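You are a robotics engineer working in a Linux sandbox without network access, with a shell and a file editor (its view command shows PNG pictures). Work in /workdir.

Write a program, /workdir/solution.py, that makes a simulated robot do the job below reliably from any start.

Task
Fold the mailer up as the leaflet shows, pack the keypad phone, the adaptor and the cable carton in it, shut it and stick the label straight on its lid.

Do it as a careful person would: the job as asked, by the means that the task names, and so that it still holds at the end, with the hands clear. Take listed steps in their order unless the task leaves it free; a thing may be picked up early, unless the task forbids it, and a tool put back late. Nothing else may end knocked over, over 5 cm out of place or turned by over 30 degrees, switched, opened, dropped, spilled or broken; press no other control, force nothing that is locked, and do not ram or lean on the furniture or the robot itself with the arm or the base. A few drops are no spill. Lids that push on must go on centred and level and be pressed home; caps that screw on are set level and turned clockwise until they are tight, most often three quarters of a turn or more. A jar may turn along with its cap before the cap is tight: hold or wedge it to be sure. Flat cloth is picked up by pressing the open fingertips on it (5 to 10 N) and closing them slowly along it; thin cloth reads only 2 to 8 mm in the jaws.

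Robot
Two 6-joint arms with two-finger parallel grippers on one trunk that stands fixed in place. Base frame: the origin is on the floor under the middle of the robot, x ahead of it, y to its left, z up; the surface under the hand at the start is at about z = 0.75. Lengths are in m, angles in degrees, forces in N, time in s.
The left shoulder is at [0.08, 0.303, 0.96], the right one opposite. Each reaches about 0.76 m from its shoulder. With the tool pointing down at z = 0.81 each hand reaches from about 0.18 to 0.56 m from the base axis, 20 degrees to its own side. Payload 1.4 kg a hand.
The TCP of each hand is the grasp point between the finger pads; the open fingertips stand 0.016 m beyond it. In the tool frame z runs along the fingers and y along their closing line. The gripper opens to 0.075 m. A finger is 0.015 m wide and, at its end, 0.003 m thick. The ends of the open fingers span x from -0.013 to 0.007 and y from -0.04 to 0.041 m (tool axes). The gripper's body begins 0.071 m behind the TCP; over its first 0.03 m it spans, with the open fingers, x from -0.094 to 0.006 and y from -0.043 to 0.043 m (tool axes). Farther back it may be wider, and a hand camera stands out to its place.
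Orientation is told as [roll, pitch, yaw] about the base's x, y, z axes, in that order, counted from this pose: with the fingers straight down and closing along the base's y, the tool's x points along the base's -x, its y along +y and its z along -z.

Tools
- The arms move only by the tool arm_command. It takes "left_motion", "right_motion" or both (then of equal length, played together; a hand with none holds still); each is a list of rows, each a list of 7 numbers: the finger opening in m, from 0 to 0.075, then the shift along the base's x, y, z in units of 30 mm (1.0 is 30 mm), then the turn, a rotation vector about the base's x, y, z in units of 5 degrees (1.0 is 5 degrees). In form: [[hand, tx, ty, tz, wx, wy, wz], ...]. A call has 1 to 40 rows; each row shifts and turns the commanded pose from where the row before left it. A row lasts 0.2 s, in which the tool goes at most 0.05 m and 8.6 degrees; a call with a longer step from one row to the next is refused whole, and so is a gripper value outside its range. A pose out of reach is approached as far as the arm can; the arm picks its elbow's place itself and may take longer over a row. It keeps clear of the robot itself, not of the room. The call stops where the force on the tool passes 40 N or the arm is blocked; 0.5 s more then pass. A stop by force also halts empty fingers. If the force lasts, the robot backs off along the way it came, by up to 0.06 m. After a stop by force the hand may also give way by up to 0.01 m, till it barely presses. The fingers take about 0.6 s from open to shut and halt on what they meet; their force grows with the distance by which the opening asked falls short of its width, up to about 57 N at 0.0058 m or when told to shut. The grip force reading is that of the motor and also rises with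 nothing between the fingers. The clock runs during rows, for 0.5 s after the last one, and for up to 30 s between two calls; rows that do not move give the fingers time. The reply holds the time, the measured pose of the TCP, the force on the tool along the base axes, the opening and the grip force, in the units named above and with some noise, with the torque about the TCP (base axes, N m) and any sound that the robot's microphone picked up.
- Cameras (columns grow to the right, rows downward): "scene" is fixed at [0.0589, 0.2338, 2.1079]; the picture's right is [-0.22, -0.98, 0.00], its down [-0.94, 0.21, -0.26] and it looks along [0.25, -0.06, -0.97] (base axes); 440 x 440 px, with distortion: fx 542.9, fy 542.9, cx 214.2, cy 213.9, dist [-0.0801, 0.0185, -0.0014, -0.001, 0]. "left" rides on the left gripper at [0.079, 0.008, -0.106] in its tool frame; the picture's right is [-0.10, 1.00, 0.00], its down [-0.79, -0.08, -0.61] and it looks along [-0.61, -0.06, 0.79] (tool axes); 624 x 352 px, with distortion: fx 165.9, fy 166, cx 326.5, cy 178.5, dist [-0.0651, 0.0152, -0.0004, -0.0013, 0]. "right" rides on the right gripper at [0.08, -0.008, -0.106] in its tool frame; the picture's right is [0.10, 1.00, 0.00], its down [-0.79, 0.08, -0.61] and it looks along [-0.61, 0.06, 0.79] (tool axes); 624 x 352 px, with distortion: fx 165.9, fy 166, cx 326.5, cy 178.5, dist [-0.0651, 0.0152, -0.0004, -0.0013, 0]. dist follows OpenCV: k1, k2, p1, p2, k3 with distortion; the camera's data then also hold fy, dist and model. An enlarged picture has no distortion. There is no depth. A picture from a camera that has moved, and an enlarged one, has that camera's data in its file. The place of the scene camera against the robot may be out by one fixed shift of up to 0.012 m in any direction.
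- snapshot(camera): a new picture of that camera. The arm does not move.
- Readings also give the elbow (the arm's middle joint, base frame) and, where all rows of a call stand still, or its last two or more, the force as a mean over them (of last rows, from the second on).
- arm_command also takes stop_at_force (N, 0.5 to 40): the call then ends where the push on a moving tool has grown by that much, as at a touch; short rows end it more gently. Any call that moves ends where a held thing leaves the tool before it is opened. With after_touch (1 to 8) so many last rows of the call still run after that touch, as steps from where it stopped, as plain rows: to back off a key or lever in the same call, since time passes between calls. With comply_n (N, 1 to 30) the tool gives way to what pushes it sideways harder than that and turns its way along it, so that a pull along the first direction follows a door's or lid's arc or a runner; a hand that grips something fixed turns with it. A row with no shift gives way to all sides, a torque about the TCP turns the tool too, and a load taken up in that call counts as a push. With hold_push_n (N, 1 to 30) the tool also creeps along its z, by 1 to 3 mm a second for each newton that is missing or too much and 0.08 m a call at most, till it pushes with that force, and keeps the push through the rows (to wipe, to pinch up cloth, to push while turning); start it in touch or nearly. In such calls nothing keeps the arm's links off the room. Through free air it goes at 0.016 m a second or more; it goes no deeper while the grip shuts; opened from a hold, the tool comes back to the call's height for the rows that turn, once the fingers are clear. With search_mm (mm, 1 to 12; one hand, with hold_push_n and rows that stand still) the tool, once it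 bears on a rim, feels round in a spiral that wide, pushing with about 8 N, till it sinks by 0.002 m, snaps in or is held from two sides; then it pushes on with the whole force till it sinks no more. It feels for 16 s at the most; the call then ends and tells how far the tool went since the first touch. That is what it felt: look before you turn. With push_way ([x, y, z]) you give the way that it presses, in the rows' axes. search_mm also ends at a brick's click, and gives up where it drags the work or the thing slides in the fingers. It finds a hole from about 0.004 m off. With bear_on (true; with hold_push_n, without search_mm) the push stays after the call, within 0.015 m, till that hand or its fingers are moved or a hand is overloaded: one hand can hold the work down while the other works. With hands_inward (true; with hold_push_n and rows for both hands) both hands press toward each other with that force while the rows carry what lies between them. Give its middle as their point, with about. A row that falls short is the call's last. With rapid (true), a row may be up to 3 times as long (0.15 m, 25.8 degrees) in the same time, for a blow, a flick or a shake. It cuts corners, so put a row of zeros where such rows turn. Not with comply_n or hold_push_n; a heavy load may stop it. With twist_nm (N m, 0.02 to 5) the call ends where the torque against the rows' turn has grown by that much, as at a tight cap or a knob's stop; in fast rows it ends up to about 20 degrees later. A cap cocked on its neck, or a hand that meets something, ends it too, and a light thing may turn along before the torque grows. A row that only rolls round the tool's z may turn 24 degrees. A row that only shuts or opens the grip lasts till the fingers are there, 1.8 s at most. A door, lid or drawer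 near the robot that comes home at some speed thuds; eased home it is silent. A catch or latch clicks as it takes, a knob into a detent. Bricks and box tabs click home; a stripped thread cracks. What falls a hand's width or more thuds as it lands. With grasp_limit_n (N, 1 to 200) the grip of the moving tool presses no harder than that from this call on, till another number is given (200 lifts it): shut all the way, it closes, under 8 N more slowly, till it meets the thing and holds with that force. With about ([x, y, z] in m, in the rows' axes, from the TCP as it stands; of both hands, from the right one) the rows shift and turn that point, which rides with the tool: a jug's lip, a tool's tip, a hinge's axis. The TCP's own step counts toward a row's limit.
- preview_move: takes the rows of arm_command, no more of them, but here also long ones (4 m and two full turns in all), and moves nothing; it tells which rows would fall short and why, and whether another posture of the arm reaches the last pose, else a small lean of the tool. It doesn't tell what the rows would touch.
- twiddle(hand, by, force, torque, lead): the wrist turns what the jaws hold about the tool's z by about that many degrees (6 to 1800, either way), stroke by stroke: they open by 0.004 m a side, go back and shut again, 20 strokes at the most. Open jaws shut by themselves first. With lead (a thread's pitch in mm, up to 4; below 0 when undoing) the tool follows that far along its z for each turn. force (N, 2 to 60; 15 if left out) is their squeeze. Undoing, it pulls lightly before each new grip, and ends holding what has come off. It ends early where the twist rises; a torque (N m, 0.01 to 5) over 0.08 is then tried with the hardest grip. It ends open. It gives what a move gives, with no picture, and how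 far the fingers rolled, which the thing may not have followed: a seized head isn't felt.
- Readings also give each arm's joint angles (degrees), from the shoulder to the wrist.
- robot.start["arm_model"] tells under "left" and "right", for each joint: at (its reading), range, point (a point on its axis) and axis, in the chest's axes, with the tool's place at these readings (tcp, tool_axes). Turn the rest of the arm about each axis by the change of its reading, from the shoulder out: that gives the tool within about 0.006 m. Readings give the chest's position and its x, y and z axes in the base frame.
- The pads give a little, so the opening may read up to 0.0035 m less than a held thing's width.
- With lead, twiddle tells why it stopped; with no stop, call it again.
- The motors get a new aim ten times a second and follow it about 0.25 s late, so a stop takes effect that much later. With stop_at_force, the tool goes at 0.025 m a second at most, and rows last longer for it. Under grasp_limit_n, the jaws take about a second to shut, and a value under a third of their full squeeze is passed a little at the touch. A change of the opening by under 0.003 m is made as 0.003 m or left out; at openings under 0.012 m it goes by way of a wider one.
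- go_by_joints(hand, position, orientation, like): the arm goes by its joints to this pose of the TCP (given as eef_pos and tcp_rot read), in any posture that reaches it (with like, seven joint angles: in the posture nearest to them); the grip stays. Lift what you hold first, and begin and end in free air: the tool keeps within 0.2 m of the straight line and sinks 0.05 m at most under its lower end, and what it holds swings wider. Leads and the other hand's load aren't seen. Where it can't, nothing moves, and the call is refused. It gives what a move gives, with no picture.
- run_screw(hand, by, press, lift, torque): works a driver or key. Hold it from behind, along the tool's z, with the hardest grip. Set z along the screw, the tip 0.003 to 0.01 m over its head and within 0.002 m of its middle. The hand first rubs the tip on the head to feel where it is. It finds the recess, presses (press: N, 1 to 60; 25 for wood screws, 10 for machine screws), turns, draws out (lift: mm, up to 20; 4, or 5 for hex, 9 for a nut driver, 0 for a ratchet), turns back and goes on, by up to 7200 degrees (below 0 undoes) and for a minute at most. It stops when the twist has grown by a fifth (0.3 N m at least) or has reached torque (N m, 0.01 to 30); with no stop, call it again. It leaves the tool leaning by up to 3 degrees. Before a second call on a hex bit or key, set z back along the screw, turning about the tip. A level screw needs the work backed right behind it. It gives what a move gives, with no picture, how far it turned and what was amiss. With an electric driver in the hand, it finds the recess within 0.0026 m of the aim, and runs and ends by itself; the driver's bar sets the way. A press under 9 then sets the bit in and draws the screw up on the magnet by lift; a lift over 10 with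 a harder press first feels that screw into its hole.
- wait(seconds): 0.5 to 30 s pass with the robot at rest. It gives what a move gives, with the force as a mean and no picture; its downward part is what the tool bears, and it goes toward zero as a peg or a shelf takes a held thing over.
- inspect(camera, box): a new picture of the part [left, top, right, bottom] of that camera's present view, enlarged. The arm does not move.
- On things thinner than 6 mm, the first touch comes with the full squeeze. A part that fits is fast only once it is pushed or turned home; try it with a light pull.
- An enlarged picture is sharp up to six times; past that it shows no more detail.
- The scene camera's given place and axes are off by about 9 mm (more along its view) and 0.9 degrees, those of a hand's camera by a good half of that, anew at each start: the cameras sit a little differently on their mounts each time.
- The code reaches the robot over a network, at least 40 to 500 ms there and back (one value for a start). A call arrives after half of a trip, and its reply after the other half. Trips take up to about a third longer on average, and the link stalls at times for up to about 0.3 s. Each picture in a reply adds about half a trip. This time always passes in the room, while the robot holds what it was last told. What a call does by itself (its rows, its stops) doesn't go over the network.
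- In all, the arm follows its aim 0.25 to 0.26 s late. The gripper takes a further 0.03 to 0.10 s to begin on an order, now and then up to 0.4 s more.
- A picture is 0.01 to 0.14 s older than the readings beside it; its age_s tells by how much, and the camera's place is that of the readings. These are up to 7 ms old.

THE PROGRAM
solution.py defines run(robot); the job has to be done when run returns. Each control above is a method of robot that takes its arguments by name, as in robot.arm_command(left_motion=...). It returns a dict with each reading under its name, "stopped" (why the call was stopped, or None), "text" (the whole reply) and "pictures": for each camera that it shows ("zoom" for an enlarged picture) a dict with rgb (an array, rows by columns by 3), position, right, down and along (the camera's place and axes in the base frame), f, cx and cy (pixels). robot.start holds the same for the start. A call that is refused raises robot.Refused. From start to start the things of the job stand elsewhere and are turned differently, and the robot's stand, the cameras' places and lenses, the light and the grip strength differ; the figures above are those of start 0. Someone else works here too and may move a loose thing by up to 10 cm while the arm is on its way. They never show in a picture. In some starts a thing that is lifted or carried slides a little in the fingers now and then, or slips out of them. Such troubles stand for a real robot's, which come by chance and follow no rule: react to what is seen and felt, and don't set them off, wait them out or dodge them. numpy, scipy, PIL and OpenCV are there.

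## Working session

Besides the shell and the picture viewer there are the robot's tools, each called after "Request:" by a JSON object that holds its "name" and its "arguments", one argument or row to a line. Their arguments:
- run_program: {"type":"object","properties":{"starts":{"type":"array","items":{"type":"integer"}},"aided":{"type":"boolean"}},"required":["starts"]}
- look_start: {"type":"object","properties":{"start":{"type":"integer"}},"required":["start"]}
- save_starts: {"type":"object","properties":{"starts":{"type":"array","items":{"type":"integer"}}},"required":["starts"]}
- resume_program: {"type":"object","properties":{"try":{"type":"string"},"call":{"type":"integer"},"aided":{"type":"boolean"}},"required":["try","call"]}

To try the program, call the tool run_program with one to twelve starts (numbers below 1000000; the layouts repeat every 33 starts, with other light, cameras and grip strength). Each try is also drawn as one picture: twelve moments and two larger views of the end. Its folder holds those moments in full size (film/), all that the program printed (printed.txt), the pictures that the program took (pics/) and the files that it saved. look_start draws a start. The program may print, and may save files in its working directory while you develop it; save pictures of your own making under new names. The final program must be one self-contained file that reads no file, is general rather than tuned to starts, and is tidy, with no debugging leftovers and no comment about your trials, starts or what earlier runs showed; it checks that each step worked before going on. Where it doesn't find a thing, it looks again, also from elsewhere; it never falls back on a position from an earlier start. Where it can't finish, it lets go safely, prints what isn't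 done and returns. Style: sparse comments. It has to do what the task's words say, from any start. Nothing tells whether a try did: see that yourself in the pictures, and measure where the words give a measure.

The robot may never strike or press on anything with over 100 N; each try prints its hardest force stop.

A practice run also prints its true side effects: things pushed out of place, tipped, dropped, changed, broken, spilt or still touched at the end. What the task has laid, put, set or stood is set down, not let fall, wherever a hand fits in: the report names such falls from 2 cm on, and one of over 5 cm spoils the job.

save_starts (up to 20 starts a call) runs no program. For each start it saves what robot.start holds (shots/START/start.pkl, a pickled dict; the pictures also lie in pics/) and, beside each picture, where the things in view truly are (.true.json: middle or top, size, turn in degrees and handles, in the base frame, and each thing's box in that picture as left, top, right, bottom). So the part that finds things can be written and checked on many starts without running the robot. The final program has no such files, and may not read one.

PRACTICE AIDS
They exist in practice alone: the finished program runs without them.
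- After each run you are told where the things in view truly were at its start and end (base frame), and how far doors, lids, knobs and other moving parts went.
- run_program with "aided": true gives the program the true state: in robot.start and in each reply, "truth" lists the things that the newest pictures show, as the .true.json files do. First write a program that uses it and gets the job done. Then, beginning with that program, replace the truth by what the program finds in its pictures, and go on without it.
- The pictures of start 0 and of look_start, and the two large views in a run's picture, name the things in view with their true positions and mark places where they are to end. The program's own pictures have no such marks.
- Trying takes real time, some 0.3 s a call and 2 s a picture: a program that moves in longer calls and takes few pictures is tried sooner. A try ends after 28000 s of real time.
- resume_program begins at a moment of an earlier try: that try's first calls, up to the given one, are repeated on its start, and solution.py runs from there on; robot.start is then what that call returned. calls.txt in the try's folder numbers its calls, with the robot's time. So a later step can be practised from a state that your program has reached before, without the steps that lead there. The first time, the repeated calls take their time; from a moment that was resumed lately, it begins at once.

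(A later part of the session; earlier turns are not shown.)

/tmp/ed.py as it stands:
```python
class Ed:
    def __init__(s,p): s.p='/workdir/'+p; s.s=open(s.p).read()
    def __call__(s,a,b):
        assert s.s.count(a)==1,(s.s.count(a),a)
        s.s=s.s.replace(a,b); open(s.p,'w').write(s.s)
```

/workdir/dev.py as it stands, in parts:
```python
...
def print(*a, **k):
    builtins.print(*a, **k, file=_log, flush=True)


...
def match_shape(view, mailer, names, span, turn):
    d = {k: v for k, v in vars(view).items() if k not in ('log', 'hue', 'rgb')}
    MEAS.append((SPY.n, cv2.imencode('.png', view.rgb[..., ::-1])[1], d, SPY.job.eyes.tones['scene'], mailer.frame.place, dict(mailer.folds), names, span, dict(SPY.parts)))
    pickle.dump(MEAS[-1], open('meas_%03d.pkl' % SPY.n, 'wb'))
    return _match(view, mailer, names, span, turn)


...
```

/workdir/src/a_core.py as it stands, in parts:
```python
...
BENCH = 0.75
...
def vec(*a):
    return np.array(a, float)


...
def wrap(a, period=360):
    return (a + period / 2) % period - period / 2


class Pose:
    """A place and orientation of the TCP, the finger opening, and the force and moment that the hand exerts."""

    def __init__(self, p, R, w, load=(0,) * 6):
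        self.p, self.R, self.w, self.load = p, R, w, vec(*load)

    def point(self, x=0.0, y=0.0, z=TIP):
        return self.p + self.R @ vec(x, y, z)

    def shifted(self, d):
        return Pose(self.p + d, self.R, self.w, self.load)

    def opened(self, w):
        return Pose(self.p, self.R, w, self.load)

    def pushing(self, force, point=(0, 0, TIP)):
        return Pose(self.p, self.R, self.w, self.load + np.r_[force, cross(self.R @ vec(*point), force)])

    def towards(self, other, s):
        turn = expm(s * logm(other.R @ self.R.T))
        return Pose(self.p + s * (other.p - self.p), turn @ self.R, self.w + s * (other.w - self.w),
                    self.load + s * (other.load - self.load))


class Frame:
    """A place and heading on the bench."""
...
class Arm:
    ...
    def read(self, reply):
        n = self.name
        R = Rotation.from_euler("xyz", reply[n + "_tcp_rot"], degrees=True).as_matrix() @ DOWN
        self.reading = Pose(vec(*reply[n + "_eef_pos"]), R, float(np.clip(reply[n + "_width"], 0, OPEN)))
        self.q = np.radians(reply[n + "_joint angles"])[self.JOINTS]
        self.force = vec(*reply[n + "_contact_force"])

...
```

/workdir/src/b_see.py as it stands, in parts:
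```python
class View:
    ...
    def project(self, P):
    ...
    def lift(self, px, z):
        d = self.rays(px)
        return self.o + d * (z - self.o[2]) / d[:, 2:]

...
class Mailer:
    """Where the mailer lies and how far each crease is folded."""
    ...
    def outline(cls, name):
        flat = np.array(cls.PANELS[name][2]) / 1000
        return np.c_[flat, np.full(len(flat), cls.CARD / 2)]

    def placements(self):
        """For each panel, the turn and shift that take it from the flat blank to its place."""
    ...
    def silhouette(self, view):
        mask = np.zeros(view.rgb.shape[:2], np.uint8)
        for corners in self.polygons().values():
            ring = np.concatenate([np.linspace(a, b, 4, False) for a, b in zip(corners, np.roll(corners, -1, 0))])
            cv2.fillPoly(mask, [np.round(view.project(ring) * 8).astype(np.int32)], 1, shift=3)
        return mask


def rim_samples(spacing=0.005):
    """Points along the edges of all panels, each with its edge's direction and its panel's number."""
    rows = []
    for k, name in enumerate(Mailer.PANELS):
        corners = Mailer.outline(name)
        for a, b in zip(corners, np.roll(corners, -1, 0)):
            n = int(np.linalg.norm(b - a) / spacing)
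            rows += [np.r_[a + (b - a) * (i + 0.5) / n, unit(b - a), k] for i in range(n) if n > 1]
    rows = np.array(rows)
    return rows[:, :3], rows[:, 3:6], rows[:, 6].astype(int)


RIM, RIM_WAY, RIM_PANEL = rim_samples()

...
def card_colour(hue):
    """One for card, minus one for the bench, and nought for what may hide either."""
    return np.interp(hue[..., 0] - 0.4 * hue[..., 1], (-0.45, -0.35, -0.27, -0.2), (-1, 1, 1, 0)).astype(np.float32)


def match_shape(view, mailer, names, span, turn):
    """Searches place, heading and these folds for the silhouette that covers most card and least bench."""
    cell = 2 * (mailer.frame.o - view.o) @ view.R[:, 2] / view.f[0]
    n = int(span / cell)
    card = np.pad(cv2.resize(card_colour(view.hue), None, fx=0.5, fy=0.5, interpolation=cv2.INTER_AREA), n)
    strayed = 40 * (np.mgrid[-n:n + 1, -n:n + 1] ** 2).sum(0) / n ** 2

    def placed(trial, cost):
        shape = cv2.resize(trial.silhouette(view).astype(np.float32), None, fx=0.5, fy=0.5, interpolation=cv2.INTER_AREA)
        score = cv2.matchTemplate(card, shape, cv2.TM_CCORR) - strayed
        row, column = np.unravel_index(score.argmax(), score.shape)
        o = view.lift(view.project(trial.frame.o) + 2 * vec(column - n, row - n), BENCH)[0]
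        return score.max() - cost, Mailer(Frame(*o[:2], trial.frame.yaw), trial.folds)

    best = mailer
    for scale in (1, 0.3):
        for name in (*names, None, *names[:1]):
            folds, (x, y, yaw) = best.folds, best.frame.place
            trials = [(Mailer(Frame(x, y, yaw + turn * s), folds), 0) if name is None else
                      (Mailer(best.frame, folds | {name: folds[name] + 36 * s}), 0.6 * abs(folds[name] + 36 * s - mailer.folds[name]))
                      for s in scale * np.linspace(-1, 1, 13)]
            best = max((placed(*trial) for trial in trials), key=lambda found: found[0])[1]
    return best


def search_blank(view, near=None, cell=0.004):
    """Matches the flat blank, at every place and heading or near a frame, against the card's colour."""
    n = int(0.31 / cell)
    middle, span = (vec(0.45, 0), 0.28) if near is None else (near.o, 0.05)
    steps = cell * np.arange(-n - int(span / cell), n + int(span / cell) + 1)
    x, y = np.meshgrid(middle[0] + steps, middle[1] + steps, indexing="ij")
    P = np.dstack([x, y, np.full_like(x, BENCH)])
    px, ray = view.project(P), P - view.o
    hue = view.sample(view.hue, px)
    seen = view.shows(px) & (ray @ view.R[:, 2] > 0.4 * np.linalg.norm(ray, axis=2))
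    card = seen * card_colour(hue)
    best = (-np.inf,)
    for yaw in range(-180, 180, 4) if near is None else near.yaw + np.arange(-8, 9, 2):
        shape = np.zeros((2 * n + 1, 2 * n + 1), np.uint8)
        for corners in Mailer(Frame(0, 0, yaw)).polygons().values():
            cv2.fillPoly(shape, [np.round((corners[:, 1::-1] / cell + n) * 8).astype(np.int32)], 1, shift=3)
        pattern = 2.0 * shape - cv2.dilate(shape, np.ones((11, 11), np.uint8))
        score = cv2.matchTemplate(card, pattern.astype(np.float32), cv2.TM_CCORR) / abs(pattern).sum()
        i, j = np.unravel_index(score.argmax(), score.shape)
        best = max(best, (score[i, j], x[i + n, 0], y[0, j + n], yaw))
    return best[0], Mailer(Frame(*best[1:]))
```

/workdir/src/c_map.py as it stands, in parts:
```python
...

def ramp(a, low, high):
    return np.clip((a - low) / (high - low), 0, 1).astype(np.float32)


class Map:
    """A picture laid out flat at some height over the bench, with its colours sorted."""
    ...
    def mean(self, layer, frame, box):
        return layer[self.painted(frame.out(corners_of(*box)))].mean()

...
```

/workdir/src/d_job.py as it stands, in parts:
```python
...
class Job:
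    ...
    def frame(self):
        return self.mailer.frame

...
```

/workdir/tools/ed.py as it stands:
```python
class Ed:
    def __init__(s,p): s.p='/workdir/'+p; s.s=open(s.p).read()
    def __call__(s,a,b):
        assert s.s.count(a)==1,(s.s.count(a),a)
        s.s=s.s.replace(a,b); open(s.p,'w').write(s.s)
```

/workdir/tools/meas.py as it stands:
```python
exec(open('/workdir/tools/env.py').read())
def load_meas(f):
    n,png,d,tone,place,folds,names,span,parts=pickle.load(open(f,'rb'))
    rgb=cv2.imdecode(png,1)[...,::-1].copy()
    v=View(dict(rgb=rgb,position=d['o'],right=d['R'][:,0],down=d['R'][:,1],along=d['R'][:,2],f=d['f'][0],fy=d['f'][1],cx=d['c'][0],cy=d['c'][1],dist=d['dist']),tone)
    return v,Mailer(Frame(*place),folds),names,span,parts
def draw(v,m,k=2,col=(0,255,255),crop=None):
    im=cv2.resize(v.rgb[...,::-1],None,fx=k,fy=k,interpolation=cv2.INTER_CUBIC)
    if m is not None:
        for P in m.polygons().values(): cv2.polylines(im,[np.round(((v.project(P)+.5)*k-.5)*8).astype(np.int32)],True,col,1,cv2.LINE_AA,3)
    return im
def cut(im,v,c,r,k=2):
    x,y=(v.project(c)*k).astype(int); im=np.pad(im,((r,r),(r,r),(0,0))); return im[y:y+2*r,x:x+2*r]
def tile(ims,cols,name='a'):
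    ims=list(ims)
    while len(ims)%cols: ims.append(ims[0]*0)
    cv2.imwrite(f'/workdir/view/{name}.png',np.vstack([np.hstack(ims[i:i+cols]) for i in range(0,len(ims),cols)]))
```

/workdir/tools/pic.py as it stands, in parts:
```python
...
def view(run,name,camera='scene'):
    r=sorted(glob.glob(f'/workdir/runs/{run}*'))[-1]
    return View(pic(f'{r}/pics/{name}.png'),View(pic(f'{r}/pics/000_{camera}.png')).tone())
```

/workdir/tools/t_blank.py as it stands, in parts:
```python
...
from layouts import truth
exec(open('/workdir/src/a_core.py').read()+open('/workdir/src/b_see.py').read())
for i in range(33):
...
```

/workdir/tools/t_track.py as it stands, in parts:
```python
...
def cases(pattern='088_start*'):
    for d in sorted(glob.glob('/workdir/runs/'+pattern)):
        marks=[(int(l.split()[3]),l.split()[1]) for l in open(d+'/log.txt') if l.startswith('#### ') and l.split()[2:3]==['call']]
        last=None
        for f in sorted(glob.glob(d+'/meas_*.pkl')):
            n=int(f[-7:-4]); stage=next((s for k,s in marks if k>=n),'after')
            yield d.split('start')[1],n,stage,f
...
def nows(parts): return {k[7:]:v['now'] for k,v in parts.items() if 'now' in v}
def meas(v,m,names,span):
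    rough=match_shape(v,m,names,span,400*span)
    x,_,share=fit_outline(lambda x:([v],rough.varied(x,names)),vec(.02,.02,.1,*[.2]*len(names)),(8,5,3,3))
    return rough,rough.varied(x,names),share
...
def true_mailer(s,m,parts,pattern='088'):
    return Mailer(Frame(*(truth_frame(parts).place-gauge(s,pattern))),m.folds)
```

View /workdir/view/a.png

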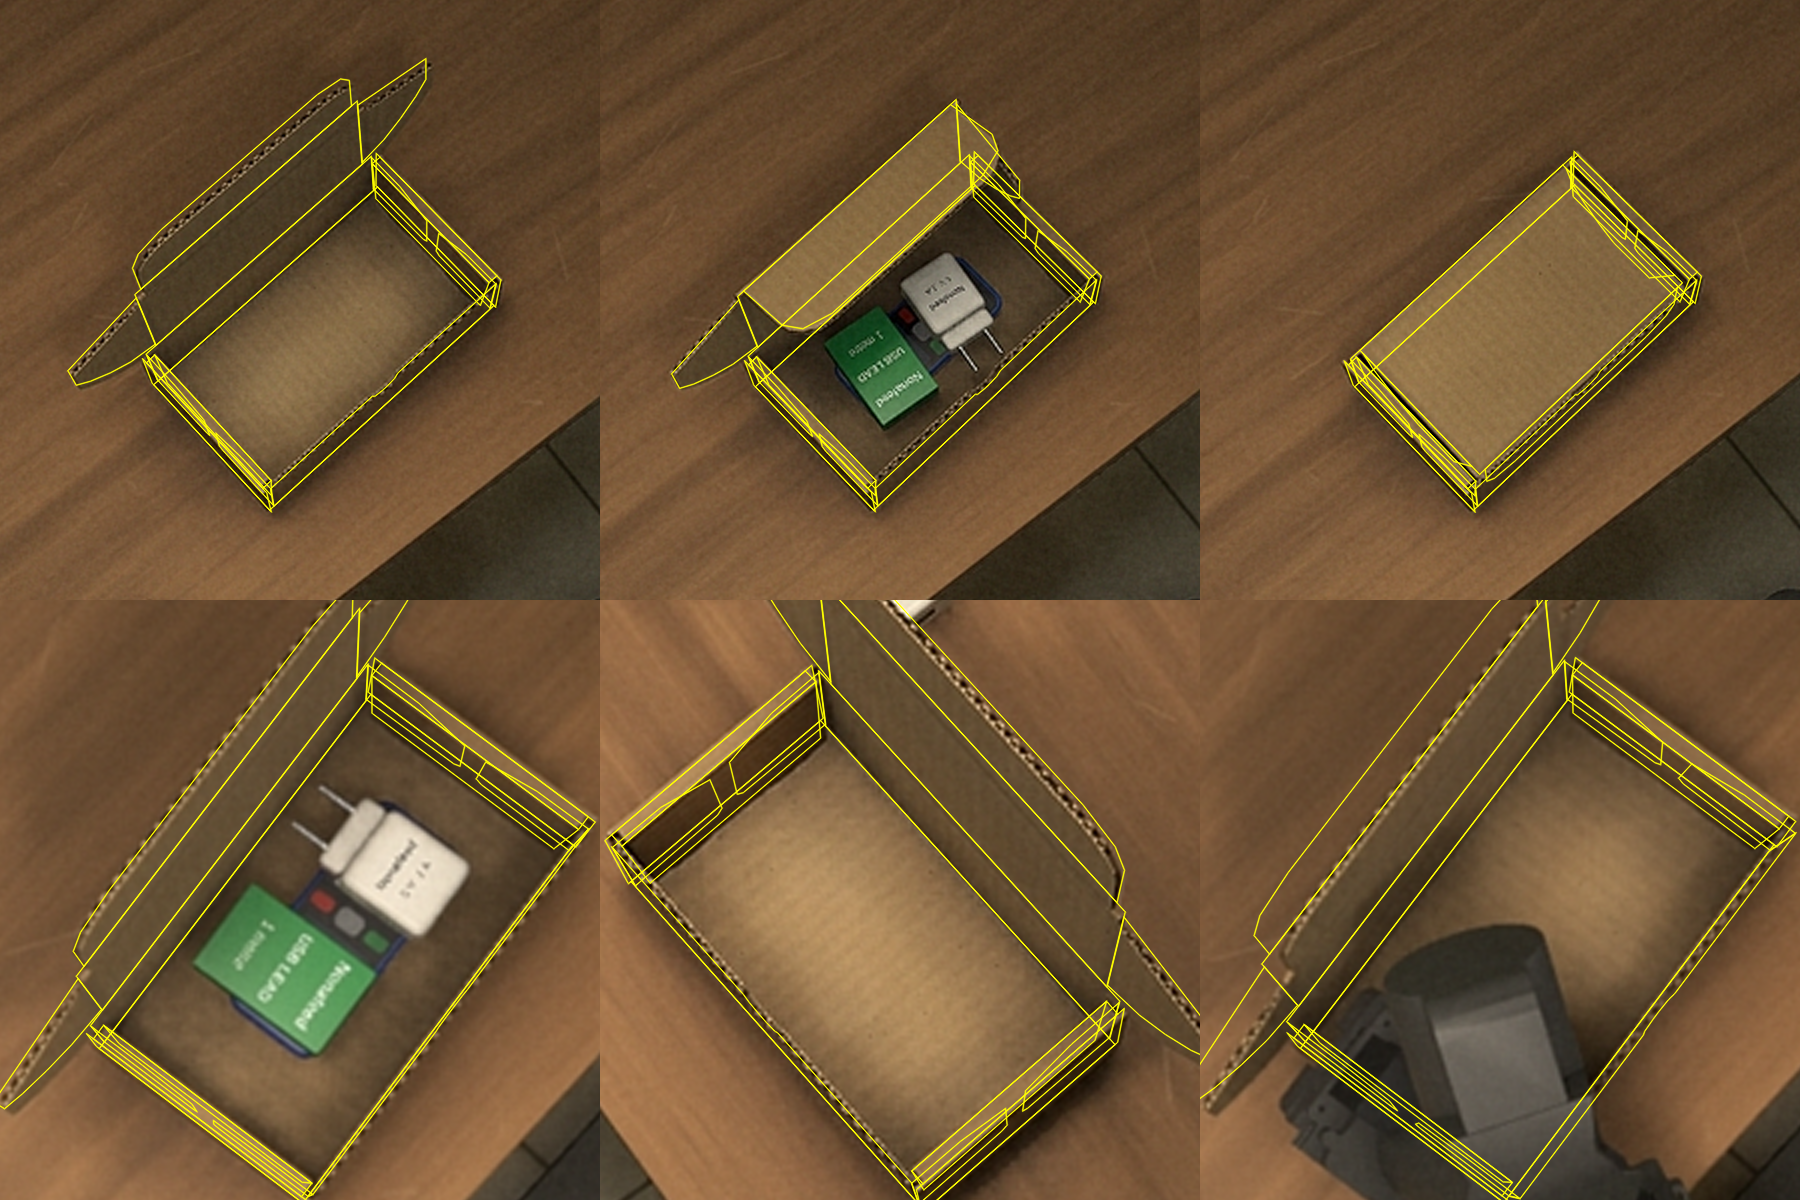

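```bash
cd /workdir; cat > /tmp/new.py <<'E'
def shaded(self, view):
    image = np.zeros((*view.rgb.shape[:2], 2), np.float32)
    def paint(px, shade):
        cv2.fillPoly(image, [np.round(px * 8).astype(np.int32)], (1, shade), shift=3)
    panels = [(self.outline(name) @ R.T + t, R[:, 2]) for name, (R, t) in self.placements().items()]
    for corners, normal in sorted(panels, key=lambda panel: panel[0][:, 2].mean()):
        normal = normal * np.sign((view.o - corners[0]) @ normal)
        near, far = (view.project(corners + s * normal * self.CARD / 2) for s in (1, -1))
        shade = -0.55 + 0.75 * abs(normal[2])
        paint(far, EDGE)
        for k in range(len(near)):
            paint(np.array([near[k - 1], near[k], far[k], far[k - 1]]), min(shade, EDGE) if 0 else EDGE)
        paint(near, shade)
    return image
EDGE=-.3
def detail(image, s=3.0):
    return image - cv2.GaussianBlur(image, (0, 0), s)
def features(view, kh=1.0):
    warm = cv2.erode(ramp(view.hue[..., 1] - view.hue[..., 0], 0.26, 0.44), np.ones((7, 7), np.uint8))
    a = view.hue[..., 0] - 0.4 * view.hue[..., 1]
    return np.dstack([kh * np.clip(detail(a) / 0.04, -1, 1), np.clip(detail(view.log[..., 1]) / 0.15, -1, 1)]) * warm[..., None], warm
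def refine(view, mailer, names, kh=.5, n=6, prior=None):
    F, warm = features(view, kh); seen = np.pad(F, ((n, n), (n, n), (0, 0)))
    prior = prior or mailer
    def placed(trial):
        shape = detail(cv2.GaussianBlur(shaded(trial, view), (0, 0), 1.0))
        score = cv2.matchTemplate(seen, shape, cv2.TM_CCORR)
        score = cv2.resize(score, None, fx=5, fy=5, interpolation=cv2.INTER_CUBIC)
        row, column = np.unravel_index(score.argmax(), score.shape)
        o = view.lift(view.project(trial.frame.o) + (vec(column, row) - 2) / 5 - n, BENCH)[0]
        return score.max(), Mailer(Frame(*o[:2], trial.frame.yaw), trial.folds), score.max() / (abs(shape) * warm[..., None] * (kh, 1)).sum()
    best = mailer
    for scale in (1, .4):
        for name in (*names, None):
            folds, (x, y, yaw) = best.folds, best.frame.place
            trials = [Mailer(Frame(x, y, yaw + 3 * s), folds) if name is None else Mailer(best.frame, folds | {name: folds[name] + 6 * s}) for s in scale * np.linspace(-1, 1, 7)]
            _, best, share = max(map(placed, trials), key=lambda f: f[0])
    return best, share
E
cat > /tmp/a.py <<'E'
exec(open('/workdir/tools/t_track.py').read()); exec(open('/tmp/new.py').read())
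t0=time.time()
for s,n,stage,f in cases():
    if s in('1','13','4','6'): continue
    v,m,names,span,parts=load_meas(f)
    if span>.05 or stage in('fold_left_ears','fold_ends') : continue
    if m.folds['right outer']: m.folds|={'back':89,'front':89} if m.folds['lid']<45 else {}
    T=true_mailer(s,m,parts).frame
    rough=match_shape(v,m,names,span,400*span)
    def e(m): return '%s %.1f'%(np.round((T.o-m.frame.o)[:2]*1000).astype(int),wrap(T.yaw-m.frame.yaw))
    out=[]
    nm=names+(('lid',) if m.folds['right outer'] else ('back',))
    for kh in (0,.5,1):
        got,share=refine(v,rough,nm,kh); out.append('| %s %.2f %s'%(e(got),share,[round(got.folds[k]) for k in nm]))
    print(s,n,stage[:14],'rough',e(rough),*out,round(nows(parts)['back wall']),round(nows(parts).get('lid',99)))
print(time.time()-t0)
E
python3 /tmp/a.py
```

```text
10 314 fold_right_sid rough [1 0] 0.1 | [0 2] 0.1 0.36 [88] | [0 1] 0.1 0.32 [88] | [-1  1] 0.5 0.34 [88] 88 1
10 346 fold_right_sid rough [-2 -2] 0.8 | [0 1] 0.8 0.44 [1] | [-1  0] 0.8 0.34 [0] | [0 0] 1.2 0.28 [0] 89 0
10 414 pack_all rough [-4 -5] -0.6 | [0 0] 0.0 0.42 [1] | [0 0] 0.4 0.33 [-1] | [0 0] 0.4 0.29 [-1] 89 -1
10 455 fold_flaps rough [-4 -2] -1.0 | [-1  1] 0.4 0.47 [0] | [0 1] 0.6 0.32 [-1] | [0 1] 1.2 0.26 [0] 89 -1
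10 479 fold_flaps rough [-2 -5] 0.8 | [1 0] 1.2 0.33 [38, -4] | [2 0] 0.8 0.23 [42, -1] | [1 0] 1.0 0.18 [42, -1] 89 -1
10 501 shut rough [-1 -5] 0.8 | [-1 -3] 0.8 0.23 [82] | [ 0 -2] 1.2 0.17 [82] | [ 0 -2] 0.4 0.15 [82] 91 75
12 327 fold_right_sid rough [6 1] -1.6 | [ 0 -1] 0.4 0.31 [90] | [ 2 -1] -0.2 0.33 [88] | [ 0 -1] 0.4 0.36 [89] 88 1
12 359 fold_right_sid rough [-1  1] 0.2 | [1 0] 1.2 0.37 [2] | [1 0] 0.2 0.36 [0] | [ 1 -1] 0.6 0.37 [0] 89 1
12 365 fold_right_sid rough [-1  2] 0.2 | [0 0] 0.4 0.41 [2] | [1 0] 0.6 0.33 [1] | [0 0] 0.2 0.30 [1] 89 1
12 444 pack_all rough [-6  2] 0.4 | [0 0] 0.0 0.41 [-1] | [ 0 -1] 0.4 0.32 [-2] | [ 1 -1] 0.0 0.31 [-2] 89 -2
12 483 fold_flaps rough [-3  1] 0.4 | [0 0] 0.8 0.46 [0] | [0 0] 0.4 0.34 [0] | [-1 -1] 0.0 0.28 [0] 89 -1
12 506 fold_flaps rough [-4  2] 0.0 | [6 0] 0.2 0.44 [65, -2] | [ 7 -1] 1.2 0.33 [70, -4] | [6 0] -0.4 0.29 [70, -4] 89 -1
12 527 shut rough [-1  2] 0.6 | [1 0] -0.2 0.56 [96] | [ 2 -1] 0.2 0.41 [93] | [ 2 -1] 0.6 0.36 [92] 91 91
131 238 fold_left_side rough [-4  0] -0.9 | [0 0] 0.1 0.32 [86] | [1 0] 0.1 0.32 [84] | [0 0] -0.5 0.34 [85] 84 1
131 278 fold_right_sid rough [ 1 -1] -0.9 | [-1  1] 0.1 0.24 [88] | [1 1] -0.9 0.29 [87] | [0 1] -0.5 0.34 [87] 86 1
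131 309 fold_right_sid rough [ 0 -1] 0.1 | [-1  0] -0.9 0.28 [2] | [0 0] -0.5 0.30 [0] | [0 0] -0.5 0.32 [0] 89 0
131 315 fold_right_sid rough [1 1] -0.5 | [3 1] -0.3 0.32 [1] | [1 1] -1.3 0.26 [0] | [0 1] -0.5 0.29 [1] 89 0
131 412 pack_all rough [-2  1] 0.1 | [5 1] -0.3 0.33 [-1] | [3 1] 0.1 0.27 [-2] | [0 0] -0.3 0.29 [-1] 89 -1
131 447 fold_flaps rough [-2 -1] -0.5 | [3 1] -0.5 0.41 [-3] | [-4  0] -1.1 0.32 [1] | [-2  0] -0.9 0.32 [0] 89 -1
131 472 fold_flaps rough [-1  1] -0.5 | [5 1] -0.3 0.39 [70, -5] | [-4  0] -0.3 0.33 [66, 1] | [-2  0] -0.5 0.32 [66, 0] 89 -1
131 493 shut rough [-1  2] -0.7 | [0 0] -1.5 0.54 [92] | [1 0] -1.1 0.46 [92] | [1 1] -1.1 0.42 [92] 91 92
22 288 fold_right_sid rough [-1  4] 0.2 | [1 0] 0.2 0.40 [2] | [0 0] -0.0 0.34 [0] | [-1 -1] -0.2 0.32 [1] 89 1
3 233 fold_left_side rough [2 1] 0.5 | [-1  0] -0.3 0.28 [91] | [-1  0] -0.1 0.32 [90] | [0 0] -0.1 0.35 [90] 91 2
3 266 fold_right_sid rough [3 1] -1.5 | [ 4 -2] -1.9 0.20 [83] | [-2  0] 0.5 0.30 [91] | [-3 -1] 0.5 0.34 [91] 91 1
3 299 fold_right_sid rough [0 0] 0.9 | [1 0] 0.5 0.43 [3] | [0 0] 0.5 0.37 [2] | [ 0 -1] 0.1 0.37 [2] 90 1
3 305 fold_right_sid rough [1 1] 1.0 | [1 0] 1.0 0.48 [3] | [1 0] 0.6 0.39 [2] | [-1  0] 0.6 0.36 [3] 90 1
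3 384 pack_all rough [-23 -23] 24.8 | [-26 -25] 27.8 0.04 [8] | [-15 -22] 26.4 0.02 [4] | [-15 -21] 26.2 0.02 [2] 91 1
3 395 fold_flaps rough [-17 -36] 34.1 | [-21 -35] 32.9 0.03 [2] | [-19 -35] 32.1 0.02 [-2] | [-10 -23] 33.1 0.03 [-7] 91 2
3 429 fold_flaps rough [-64 -23] 70.5 | [-68 -30] 69.7 0.03 [0] | [-68 -30] 70.3 0.02 [0] | [-62  -6] 70.7 0.03 [3] 91 0
3 453 fold_flaps rough [ 56 -29] 69.3 | [ 59 -12] 67.1 0.08 [59, 2] | [ 56 -30] 68.7 0.05 [60, -1] | [ 56 -29] 68.9 0.04 [60, -1] 91 0
3 478 shut rough [-80  -3] 52.5 | [-87  -9] 55.1 0.02 [94] | [-86   2] 50.7 0.02 [95] | [-86   1] 49.7 0.02 [91] 91 33
7 286 after rough [ 5 -2] 0.6 | [-1  0] 0.4 0.24 [92] | [-1 -1] 0.2 0.29 [91] | [ 0 -1] 0.2 0.32 [91] 91 0
8 316 fold_right_sid rough [-1  0] -0.4 | [0 1] -0.4 0.43 [1] | [0 1] -0.8 0.37 [0] | [0 1] -0.8 0.35 [0] 89 0
110.95053720474243
```

```bash
cd /workdir; python3 - <<'E'
exec(open('/workdir/tools/ed.py').read())
r=Ed('src/b_see.py')
s=open('src/b_see.py').read()
a=s.index('def match_shape('); b=s.index('def search_blank(')
new='''def climb(view, mailer, names, scored, turn, swing, count):
    """Varies the heading and these folds in turn; scored gives a trial's score and its best shift in the picture."""
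    for scale in (1, 0.3):
        for name in (*names, None, *names[:1]):
            folds, (x, y, yaw) = mailer.folds, mailer.frame.place
            trials = [Mailer(Frame(x, y, yaw + turn * s), folds) if name is None else
                      Mailer(mailer.frame, folds | {name: folds[name] + swing * s}) for s in scale * np.linspace(-1, 1, count)]
            (_, shift), best = max(((scored(trial), trial) for trial in trials), key=lambda found: found[0][0])
            o = view.lift(view.project(best.frame.o) + shift, BENCH)[0]
            mailer = Mailer(Frame(*o[:2], best.frame.yaw), best.folds)
    return mailer


def peak(score):
    """The highest score, and how far from the middle it lies."""
    return score.max(), vec(*np.unravel_index(score.argmax(), score.shape)[::-1]) - (len(score) - 1) / 2


def match_shape(view, mailer, names, span, turn):
    """Searches for the silhouette that covers most card and least bench."""
    def halved(image):
        return cv2.resize(image.astype(np.float32), None, fx=0.5, fy=0.5, interpolation=cv2.INTER_AREA)

    def scored(trial):
        score, shift = peak(cv2.matchTemplate(card, halved(trial.silhouette(view)), cv2.TM_CCORR) - strayed)
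        return score - 0.6 * sum(abs(trial.folds[name] - mailer.folds[name]) for name in names), 2 * shift

    n = int(span * view.f[0] / (2 * (mailer.frame.o - view.o) @ view.R[:, 2]))
    card = np.pad(halved(card_colour(view.hue)), n)
    strayed = 40 * (np.mgrid[-n:n + 1, -n:n + 1] ** 2).sum(0) / n ** 2
    return climb(view, mailer, names, scored, turn, 36, 13)


def detail(image):
    return image - cv2.GaussianBlur(image, (0, 0), 3)


class Relief:
    """The fine changes of hue and light in a picture, to be matched against the faces of the folded mailer."""

    def __init__(self, view):
        self.view = view
        self.warm = cv2.erode(ramp(view.hue[..., 1] - view.hue[..., 0], 0.26, 0.44), np.ones((7, 7), np.uint8))[..., None]
        changes = detail(np.dstack([(view.hue[..., 0] - 0.4 * view.hue[..., 1]) / 0.04, view.log[..., 1] / 0.15]))
        self.seen = detail(cv2.GaussianBlur(np.clip(changes, -1, 1) * self.warm, (0, 0), 1))

    def scored(self, mailer, n=6):
        shape = mailer.shaded(self.view)[n:-n, n:-n]
        x, y, w, h = cv2.boundingRect(shape[..., 0].astype(np.uint8))
        if not w:
            return 0, np.zeros(2)
        score = cv2.matchTemplate(self.seen[y:y + h + 2 * n, x:x + w + 2 * n], shape[y:y + h, x:x + w], cv2.TM_CCORR)
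        score, shift = peak(cv2.resize(score, None, fx=5, fy=5, interpolation=cv2.INTER_CUBIC))
        return score, shift / 5

    def share(self, mailer):
        shape = mailer.shaded(self.view)
        expected = (abs(detail(cv2.GaussianBlur(shape, (0, 0), 1))) * self.warm).sum()
        return (shape * self.seen).sum() / max(expected, 100)

    def match(self, mailer, names):
        mailer = climb(self.view, mailer, names, self.scored, 3, 6, 7)
        return mailer, self.share(mailer)

    def fold(self, mailer, name, angles):
        """The one of these angles at which this panel fits the picture best."""
        weights = self.seen + card_colour(self.view.hue)[..., None] * (KS, 0)
        return max(angles, key=lambda a: (Mailer(mailer.frame, mailer.folds | {name: a}).shaded(self.view) * weights).sum())


'''
open('src/b_see.py','w').write(s[:a]+new+s[b:])
r=Ed('src/b_see.py')
r('''        return mask


def rim_samples''','''        return mask

    def shaded(self, view):
        """A picture with two layers: one for card, and how light it is when lit from above."""
        image = np.zeros((*view.rgb.shape[:2], 2), np.float32)
        panels = [(self.outline(name) @ R.T + t, R[:, 2]) for name, (R, t) in self.placements().items()]
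        for corners, normal in sorted(panels, key=lambda panel: panel[0][:, 2].mean()):
            half = normal * np.sign((view.o - corners[0]) @ normal) * self.CARD / 2
            near, far = np.round(view.project(np.array([corners + half, corners - half])) * 8).astype(np.int32)
            for edge in np.stack([near, far, np.roll(far, 1, 0), np.roll(near, 1, 0)], 1):
                cv2.fillPoly(image, [edge], (1, -0.3), shift=3)
            cv2.fillPoly(image, [near], (1, 0.75 * abs(normal[2]) - 0.55), shift=3)
        return image


def rim_samples''')
r=Ed('src/c_map.py')
r('''def ramp(a, low, high):
    return np.clip((a - low) / (high - low), 0, 1).astype(np.float32)


''','')
r=Ed('src/a_core.py')
r('''class Pose:''','''def ramp(a, low, high):
    return np.clip((a - low) / (high - low), 0, 1).astype(np.float32)


class Pose:''')
E
cat > /tmp/a.py <<'E'
exec(open('/workdir/tools/t_track.py').read())
t0=time.time()
for s,n,stage,f in cases():
    if s in('1','13','4','6'): continue
    v,m,names,span,parts=load_meas(f)
    if span>.05 or stage in('fold_left_ears','fold_ends') or (s=='3' and n>380): continue
    if m.folds['right outer']: m.folds|={'back':89,'front':89} if m.folds['lid']<45 else {'back':91}
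    T=true_mailer(s,m,parts).frame; N=nows(parts)
    nm=(('lid',) if m.folds['right outer'] else ('back',))
    if m.folds['lid']>45: nm=()
    rough=match_shape(v,m,(),span,400*span); t1=time.time()
    def e(m): return '%s %.1f'%(np.round((T.o-m.frame.o)[:2]*1000).astype(int),wrap(T.yaw-m.frame.yaw))
    R=Relief(v); got,share=R.match(rough,nm); out=[]; t2=time.time()-t1
    if stage in('pack_all','fold_flaps','shut'):
      for KS in (0,.03,.1):
        out+=['|']+[R.fold(got,k,range(-10,120,5)) for k in ('left wing','right wing','tuck')]
      out+=['true']+[round(N[k]) for k in ('left lid wing','right lid wing','tuck flap')]
    print(s,n,stage[:14],'rough',e(rough),'|',e(got),'%.2f'%share,[round(got.folds[k]) for k in nm],round(N['back wall']),round(N.get('lid',99)),'%.1fs'%t2,*out)
print(time.time()-t0)
E
python3 /tmp/a.py
```

```text
10 314 fold_right_sid rough [1 0] 0.1 | [0 0] 0.1 0.34 [87] 88 1 0.5s
10 346 fold_right_sid rough [-2 -2] 0.8 | [-1  0] 0.8 0.29 [1] 89 0 0.3s
10 414 pack_all rough [-4 -5] -0.6 | [-1 -1] 0.1 0.28 [-1] 89 -1 0.4s | 0 0 0 | 0 0 0 | 0 0 0 true 1 0 -1
10 455 fold_flaps rough [-4 -2] -1.0 | [0 0] 0.9 0.26 [-1] 89 -1 0.4s | 0 80 65 | 0 80 65 | 0 -10 65 true 1 -15 69
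10 479 fold_flaps rough [-2 -5] 0.8 | [-2  0] 0.9 0.23 [1] 89 -1 0.5s | 5 80 70 | 5 -10 70 | 5 -10 70 true 1 -15 69
10 501 shut rough [-2 -7] 1.4 | [-2 -2] 0.8 0.08 [] 91 75 0.2s | 30 5 90 | -10 5 90 | -10 40 90 true -17 -28 101
12 327 fold_right_sid rough [6 1] -1.6 | [ 0 -1] 0.4 0.36 [89] 88 1 0.4s
12 359 fold_right_sid rough [-1  1] 0.2 | [ 1 -1] 0.2 0.37 [0] 89 1 0.3s
12 365 fold_right_sid rough [-1  2] 0.2 | [ 1 -1] 0.2 0.30 [1] 89 1 0.3s
12 444 pack_all rough [-6  2] 0.4 | [ 1 -1] 0.1 0.30 [-2] 89 -2 0.5s | 0 0 0 | 0 0 0 | 0 0 0 true 1 0 -1
12 483 fold_flaps rough [-3  1] 0.4 | [-2 -1] 0.4 0.26 [1] 89 -1 0.3s | 0 95 65 | 0 95 65 | 0 95 65 true 1 94 68
12 506 fold_flaps rough [-4  2] -0.4 | [-9 -2] 0.6 0.29 [5] 89 -1 0.4s | 85 90 65 | 85 90 65 | 85 90 65 true 90 94 68
12 527 shut rough [-3  4] 0.6 | [ 2 -1] 0.3 0.34 [] 91 91 0.1s | 85 90 25 | 85 90 85 | 85 90 85 true 90 94 88
131 238 fold_left_side rough [-4  0] -0.9 | [0 0] -0.3 0.35 [85] 84 1 0.4s
131 278 fold_right_sid rough [ 1 -1] -0.9 | [0 0] -0.6 0.32 [87] 86 1 0.4s
131 309 fold_right_sid rough [ 0 -1] 0.1 | [-1  0] -0.3 0.32 [1] 89 0 0.4s
131 315 fold_right_sid rough [1 1] -0.5 | [0 1] -0.5 0.29 [1] 89 0 0.4s
131 412 pack_all rough [-2  1] 0.1 | [0 0] -0.2 0.28 [-1] 89 -1 0.5s | 0 0 0 | 0 0 0 | 0 0 0 true 1 0 -1
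131 447 fold_flaps rough [-2 -1] -0.5 | [-2  0] -0.8 0.32 [0] 89 -1 0.3s | 0 90 65 | 0 90 65 | 0 90 65 true 1 90 64
131 472 fold_flaps rough [-1  1] -0.5 | [-2  0] -0.2 0.31 [0] 89 -1 0.3s | 85 90 65 | 85 90 65 | 85 90 65 true 94 90 64
131 493 shut rough [-1  2] -1.1 | [-1  0] -1.1 0.42 [] 91 92 0.2s | 85 90 85 | 85 90 85 | 85 90 85 true 93 90 88
22 288 fold_right_sid rough [-1  4] 0.2 | [ 0 -1] -0.1 0.33 [0] 89 1 0.4s
3 233 fold_left_side rough [2 1] 0.5 | [-1  0] -0.2 0.35 [90] 91 2 0.6s
3 266 fold_right_sid rough [3 1] -1.5 | [-2  0] 0.5 0.33 [91] 91 1 0.5s
3 299 fold_right_sid rough [0 0] 0.9 | [-1 -1] 0.3 0.36 [3] 90 1 0.5s
3 305 fold_right_sid rough [1 1] 1.0 | [-1  0] 1.0 0.37 [3] 90 1 0.4s
7 286 after rough [ 5 -2] 0.6 | [0 0] 0.3 0.31 [91] 91 0 0.5s
8 316 fold_right_sid rough [-1  0] -0.4 | [0 1] -0.4 0.35 [0] 89 0 0.5s
32.57954263687134
```

```bash
cd /workdir; python3 - <<'E'
exec(open('/workdir/tools/ed.py').read())
r=Ed('src/b_see.py')
r('''    def scored(self, mailer, n=6):
        shape = mailer.shaded(self.view)[n:-n, n:-n]
        x, y, w, h = cv2.boundingRect(shape[..., 0].astype(np.uint8))
        if not w:
            return 0, np.zeros(2)
        score = cv2.matchTemplate(self.seen[y:y + h + 2 * n, x:x + w + 2 * n], shape[y:y + h, x:x + w], cv2.TM_CCORR)
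        score, shift = peak(cv2.resize(score, None, fx=5, fy=5, interpolation=cv2.INTER_CUBIC))
        return score, shift / 5

    def share(self, mailer):
        shape = mailer.shaded(self.view)
        expected = (abs(detail(cv2.GaussianBlur(shape, (0, 0), 1))) * self.warm).sum()
        return (shape * self.seen).sum() / max(expected, 100)

    def match(self, mailer, names):
        mailer = climb(self.view, mailer, names, self.scored, 3, 6, 7)
        return mailer, self.share(mailer)
''','''    def match(self, mailer, names, n=6):
        """The mailer fitted to within n pixels, and the share of the expected relief that is seen."""
        def scored(trial):
            shape = trial.shaded(self.view)[n:-n, n:-n]
            x, y, w, h = np.maximum(cv2.boundingRect(shape[..., 0].astype(np.uint8)), (0, 0, 1, 1))
            score = cv2.matchTemplate(self.seen[y:y + h + 2 * n, x:x + w + 2 * n], shape[y:y + h, x:x + w], cv2.TM_CCORR)
            score, shift = peak(cv2.resize(score, None, fx=5, fy=5, interpolation=cv2.INTER_CUBIC))
            return score / (1 + sum(((trial.folds[name] - mailer.folds[name]) / 15) ** 2 for name in names)), shift / 5

        best = climb(self.view, mailer, names, scored, 3, 6, 7)
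        shape = best.shaded(self.view)
        expected = (abs(detail(cv2.GaussianBlur(shape, (0, 0), 1))) * self.warm).sum()
        return best, (shape * self.seen).sum() / max(expected, 100)
''')
r('(KS, 0)','(0.1, 0)')
E
cat > /tmp/a.py <<'E'
exec(open('/workdir/tools/t_track.py').read())
t0=time.time()
for s,n,stage,f in cases():
    if s in('4',): continue
    v,m,names,span,parts=load_meas(f); N=nows(parts)
    if span>.05 and s!='3': continue
    if stage in('fold_left_ears','fold_ends'):
        if s in ('1','13') : continue
        T=true_mailer(s,m,parts).frame
        rough,fit,sh=meas(v,m,names,span); got,share=Relief(v).match(rough,names)
        def e(m): return '%s %.1f'%(np.round((T.o-m.frame.o)[:2]*1000).astype(int),wrap(T.yaw-m.frame.yaw))
        if 'back' in names and s in('7','17','12','3'): print(s,n,'edge',e(fit),'%.2f'%sh,'%.1f'%fit.folds['back'],'relief',e(got),'%.2f'%share,'%.1f'%got.folds['back'],'true',N['back wall'],N.get('lid'))
        continue
    if m.folds['right outer']: m.folds|={'back':89,'front':89} if m.folds['lid']<45 else {'back':91}
    T=true_mailer(s,m,parts).frame
    nm=(('lid',) if m.folds['right outer'] else ('back',))
    if m.folds['lid']>45: nm=()
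    rough=match_shape(v,m,nm,span,400*span); t1=time.time()
    def e(m): return '%s %.1f'%(np.round((T.o-m.frame.o)[:2]*1000).astype(int),wrap(T.yaw-m.frame.yaw))
    R=Relief(v); got,share=R.match(rough,nm); out=[]; t2=time.time()-t1
    print(s,n,span,stage[:8],'rough',e(rough),[round(rough.folds[k]) for k in nm],'|',e(got),'%.2f'%share,[round(got.folds[k]) for k in nm],round(N['back wall']),round(N.get('lid',99)))
print(time.time()-t0)
E
python3 /tmp/a.py
```

```text
10 314 0.03 fold_rig rough [-1 -2] 0.1 [88] | [-1  0] 0.7 0.33 [88] 88 1
10 346 0.03 fold_rig rough [-2 -2] 0.8 [0] | [-1  0] 0.8 0.29 [1] 89 0
10 414 0.03 pack_all rough [-4 -2] -0.6 [0] | [-1 -1] 0.1 0.28 [-1] 89 -1
10 455 0.03 fold_fla rough [-6 -4] -0.4 [2] | [-1  1] 0.5 0.25 [0] 89 -1
10 479 0.03 fold_fla rough [-2 -5] 0.8 [0] | [-2  0] 0.9 0.23 [1] 89 -1
10 501 0.03 shut rough [-2 -7] 1.4 [] | [-2 -2] 0.8 0.08 [] 91 75
12 202 edge [0 0] 0.3 0.83 77.6 relief [-1  0] 0.4 0.36 74.2 true 82.2 1.6
12 215 edge [-3  0] 0.3 0.46 74.5 relief [ 0 -1] 0.7 0.33 74.0 true 74.0 0.7
12 239 edge [ 0 -1] 0.1 0.73 56.5 relief [ 1 -1] 0.2 0.42 56.5 true 56.5 0.7
12 243 edge [ 0 -1] 0.1 0.64 77.9 relief [ 0 -1] 0.1 0.37 78.4 true 77.7 4.0
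12 249 edge [ 0 -1] 0.1 0.68 77.6 relief [ 1 -1] 0.1 0.39 77.9 true 77.6 1.3
12 251 edge [ 0 -1] 0.1 0.65 80.1 relief [ 0 -1] 0.1 0.39 80.8 true 80.1 1.3
12 253 edge [ 0 -1] 0.1 0.61 83.7 relief [ 0 -1] 0.1 0.40 84.3 true 83.7 1.3
12 255 edge [ 0 -1] 0.1 0.61 85.1 relief [1 0] 0.1 0.40 85.5 true 85.1 1.3
12 257 edge [ 0 -1] 0.2 0.60 85.7 relief [0 0] 0.1 0.40 86.5 true 85.8 1.3
12 259 edge [ 0 -1] 0.1 0.58 86.6 relief [1 0] 0.1 0.39 86.9 true 86.6 1.3
12 327 0.03 fold_rig rough [ 1 -1] -0.2 [88] | [1 0] 0.1 0.37 [88] 88 1
12 359 0.03 fold_rig rough [-1  1] 0.2 [0] | [ 1 -1] 0.2 0.37 [0] 89 1
12 365 0.03 fold_rig rough [-5  2] 0.2 [2] | [1 0] 0.2 0.30 [0] 89 1
12 444 0.03 pack_all rough [-6  2] 0.4 [0] | [ 1 -1] 0.1 0.30 [-2] 89 -2
12 483 0.03 fold_fla rough [-7  1] -0.2 [2] | [-1 -1] 0.2 0.27 [0] 89 -1
12 506 0.03 fold_fla rough [-8  2] 0.6 [4] | [-10  -3] 0.5 0.28 [5] 89 -1
12 527 0.03 shut rough [-3  4] 0.6 [] | [ 2 -1] 0.3 0.34 [] 91 91
131 238 0.03 fold_lef rough [0 0] -0.3 [84] | [0 0] -0.3 0.35 [85] 84 1
131 278 0.03 fold_rig rough [ 1 -1] -0.9 [86] | [0 0] -0.6 0.32 [87] 86 1
131 309 0.03 fold_rig rough [ 0 -1] 0.1 [0] | [-1  0] -0.3 0.32 [1] 89 0
131 315 0.03 fold_rig rough [1 1] -0.5 [0] | [0 1] -0.5 0.29 [1] 89 0
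131 412 0.03 pack_all rough [2 0] -0.5 [-2] | [0 0] -0.2 0.28 [0] 89 -1
131 447 0.03 fold_fla rough [0 1] -0.5 [-2] | [-3  0] -0.9 0.31 [0] 89 -1
131 472 0.03 fold_fla rough [-1  1] 0.1 [-2] | [-2  0] -0.5 0.31 [0] 89 -1
131 493 0.03 shut rough [-1  2] -1.1 [] | [-1  0] -1.1 0.42 [] 91 92
17 206 edge [0 0] -0.2 0.65 77.2 relief [-1  0] -0.2 0.34 77.4 true 81.6 1.5
17 212 edge [0 1] -0.4 0.50 73.4 relief [-1  0] -0.5 0.31 74.2 true 73.7 0.7
17 236 edge [0 1] -0.2 0.60 57.5 relief [0 1] -0.3 0.38 57.8 true 57.9 0.7
17 240 edge [3 1] 0.7 0.41 76.3 relief [0 0] -0.5 0.36 77.8 true 77.2 3.4
17 249 edge [0 0] -0.3 0.60 77.0 relief [0 0] -0.1 0.36 77.5 true 76.8 1.3
17 251 edge [0 0] -0.3 0.59 78.6 relief [-1  0] -0.8 0.37 79.6 true 78.5 1.3
17 253 edge [-1  0] -0.4 0.57 84.6 relief [-1  0] -0.4 0.39 85.2 true 84.4 1.3
17 255 edge [-1  1] -0.3 0.59 85.2 relief [-1  0] -0.7 0.38 85.8 true 85.0 1.3
17 257 edge [-1  1] -0.4 0.58 85.5 relief [-1  1] -0.3 0.37 86.4 true 85.2 1.3
17 259 edge [-1  1] -0.4 0.59 86.1 relief [-1  1] -0.1 0.39 86.7 true 85.9 1.3
22 288 0.03 fold_rig rough [-1  4] 0.2 [0] | [ 0 -1] -0.1 0.33 [0] 89 1
3 141 edge [-1  0] 0.1 0.79 79.2 relief [-1  0] -0.0 0.34 80.8 true 87.4 2.8
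3 147 edge [ 0 -1] -0.0 0.63 76.9 relief [-1 -1] -0.2 0.31 78.0 true 77.2 2.1
3 171 edge [0 0] 0.5 0.77 59.0 relief [ 0 -1] 0.3 0.39 59.5 true 59.3 1.9
3 175 edge [0 0] 0.4 0.64 79.4 relief [0 0] 0.6 0.35 80.2 true 79.5 4.5
3 181 edge [0 0] 0.4 0.64 78.5 relief [0 0] 0.1 0.34 79.4 true 78.7 2.3
3 183 edge [0 0] 0.4 0.58 84.0 relief [ 0 -1] 0.4 0.35 85.1 true 84.3 2.3
3 185 edge [0 0] 0.4 0.60 88.6 relief [ 0 -1] 0.4 0.36 89.6 true 88.9 2.3
3 233 0.03 fold_lef rough [-3 -1] -0.1 [90] | [-1  0] -0.1 0.36 [90] 91 2
3 266 0.03 fold_rig rough [-2  1] 0.1 [90] | [-2  0] 0.1 0.33 [91] 91 1
3 267 0.12 fold_rig rough [-3  0] -0.1 [90] | [-2  0] 0.2 0.36 [91] 91 1
3 299 0.03 fold_rig rough [0 0] 0.9 [1] | [-1 -1] 0.3 0.36 [3] 90 1
3 300 0.12 fold_rig rough [-1 -1] 0.9 [1] | [ 0 -1] 0.6 0.38 [2] 90 1
3 305 0.03 fold_rig rough [-1  0] 1.0 [2] | [0 0] 1.0 0.37 [2] 90 1
3 306 0.12 fold_rig rough [-4 -2] 0.4 [2] | [-1  0] 1.0 0.37 [2] 90 1
3 384 0.03 pack_all rough [ -9 -10] 26.8 [6] | [  3 -11] 24.4 0.03 [4] 91 1
3 385 0.12 pack_all rough [0 0] -0.0 [2] | [-1  0] 0.3 0.25 [6] 91 1
3 395 0.03 fold_fla rough [  2 -58] 37.3 [70] | [ -6 -67] 36.9 0.06 [73] 91 2
3 396 0.12 fold_fla rough [ 12 -10] -0.3 [9] | [-1 -1] 0.6 0.25 [6] 91 2
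3 429 0.03 fold_fla rough [ 54 -16] 63.3 [1] | [ 61 -46] 63.3 0.22 [4] 91 0
3 430 0.12 fold_fla rough [6 5] -0.3 [-1] | [-1 -1] 0.7 0.37 [-4] 91 0
3 453 0.03 fold_fla rough [51 24] 76.5 [48] | [64 28] 78.9 0.11 [49] 91 0
3 454 0.12 fold_fla rough [5 3] -1.5 [0] | [-1 -1] 0.6 0.29 [3] 91 0
3 478 0.03 shut rough [-80  -3] 51.9 [] | [-88   5] 49.0 0.02 [] 91 33
3 479 0.12 shut rough [49 37] -7.1 [] | [44 37] -4.4 0.07 [] 91 33
7 183 edge [0 0] -0.8 0.79 75.1 relief [ 0 -1] -0.7 0.34 76.6 true 81.4 1.6
7 200 edge [-1  0] -0.6 0.60 70.5 relief [0 0] -0.6 0.30 70.9 true 71.4 0.7
7 224 edge [-1  0] -0.3 0.70 53.7 relief [0 1] -0.3 0.39 54.3 true 54.6 0.6
7 228 edge [-1  0] -0.3 0.60 75.4 relief [0 0] -0.3 0.33 76.0 true 75.9 4.2
7 234 edge [0 1] -0.4 0.61 75.2 relief [0 0] -0.3 0.30 76.0 true 75.8 1.3
7 236 edge [0 1] -0.4 0.56 78.9 relief [1 0] -0.3 0.30 79.4 true 79.6 1.3
7 238 edge [0 1] -0.4 0.53 82.4 relief [0 0] -0.3 0.30 83.1 true 83.2 1.3
7 240 edge [0 1] -0.4 0.48 84.0 relief [0 0] -0.6 0.29 84.8 true 84.8 1.3
7 242 edge [0 1] -0.4 0.47 90.4 relief [-1  1] -0.6 0.33 91.2 true 91.1 1.3
7 286 0.03 after rough [ 0 -2] 0.0 [90] | [0 0] 0.0 0.31 [91] 91 0
8 316 0.03 fold_rig rough [-1  0] -0.4 [0] | [0 1] -0.4 0.35 [0] 89 0
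139.40483927726746
```

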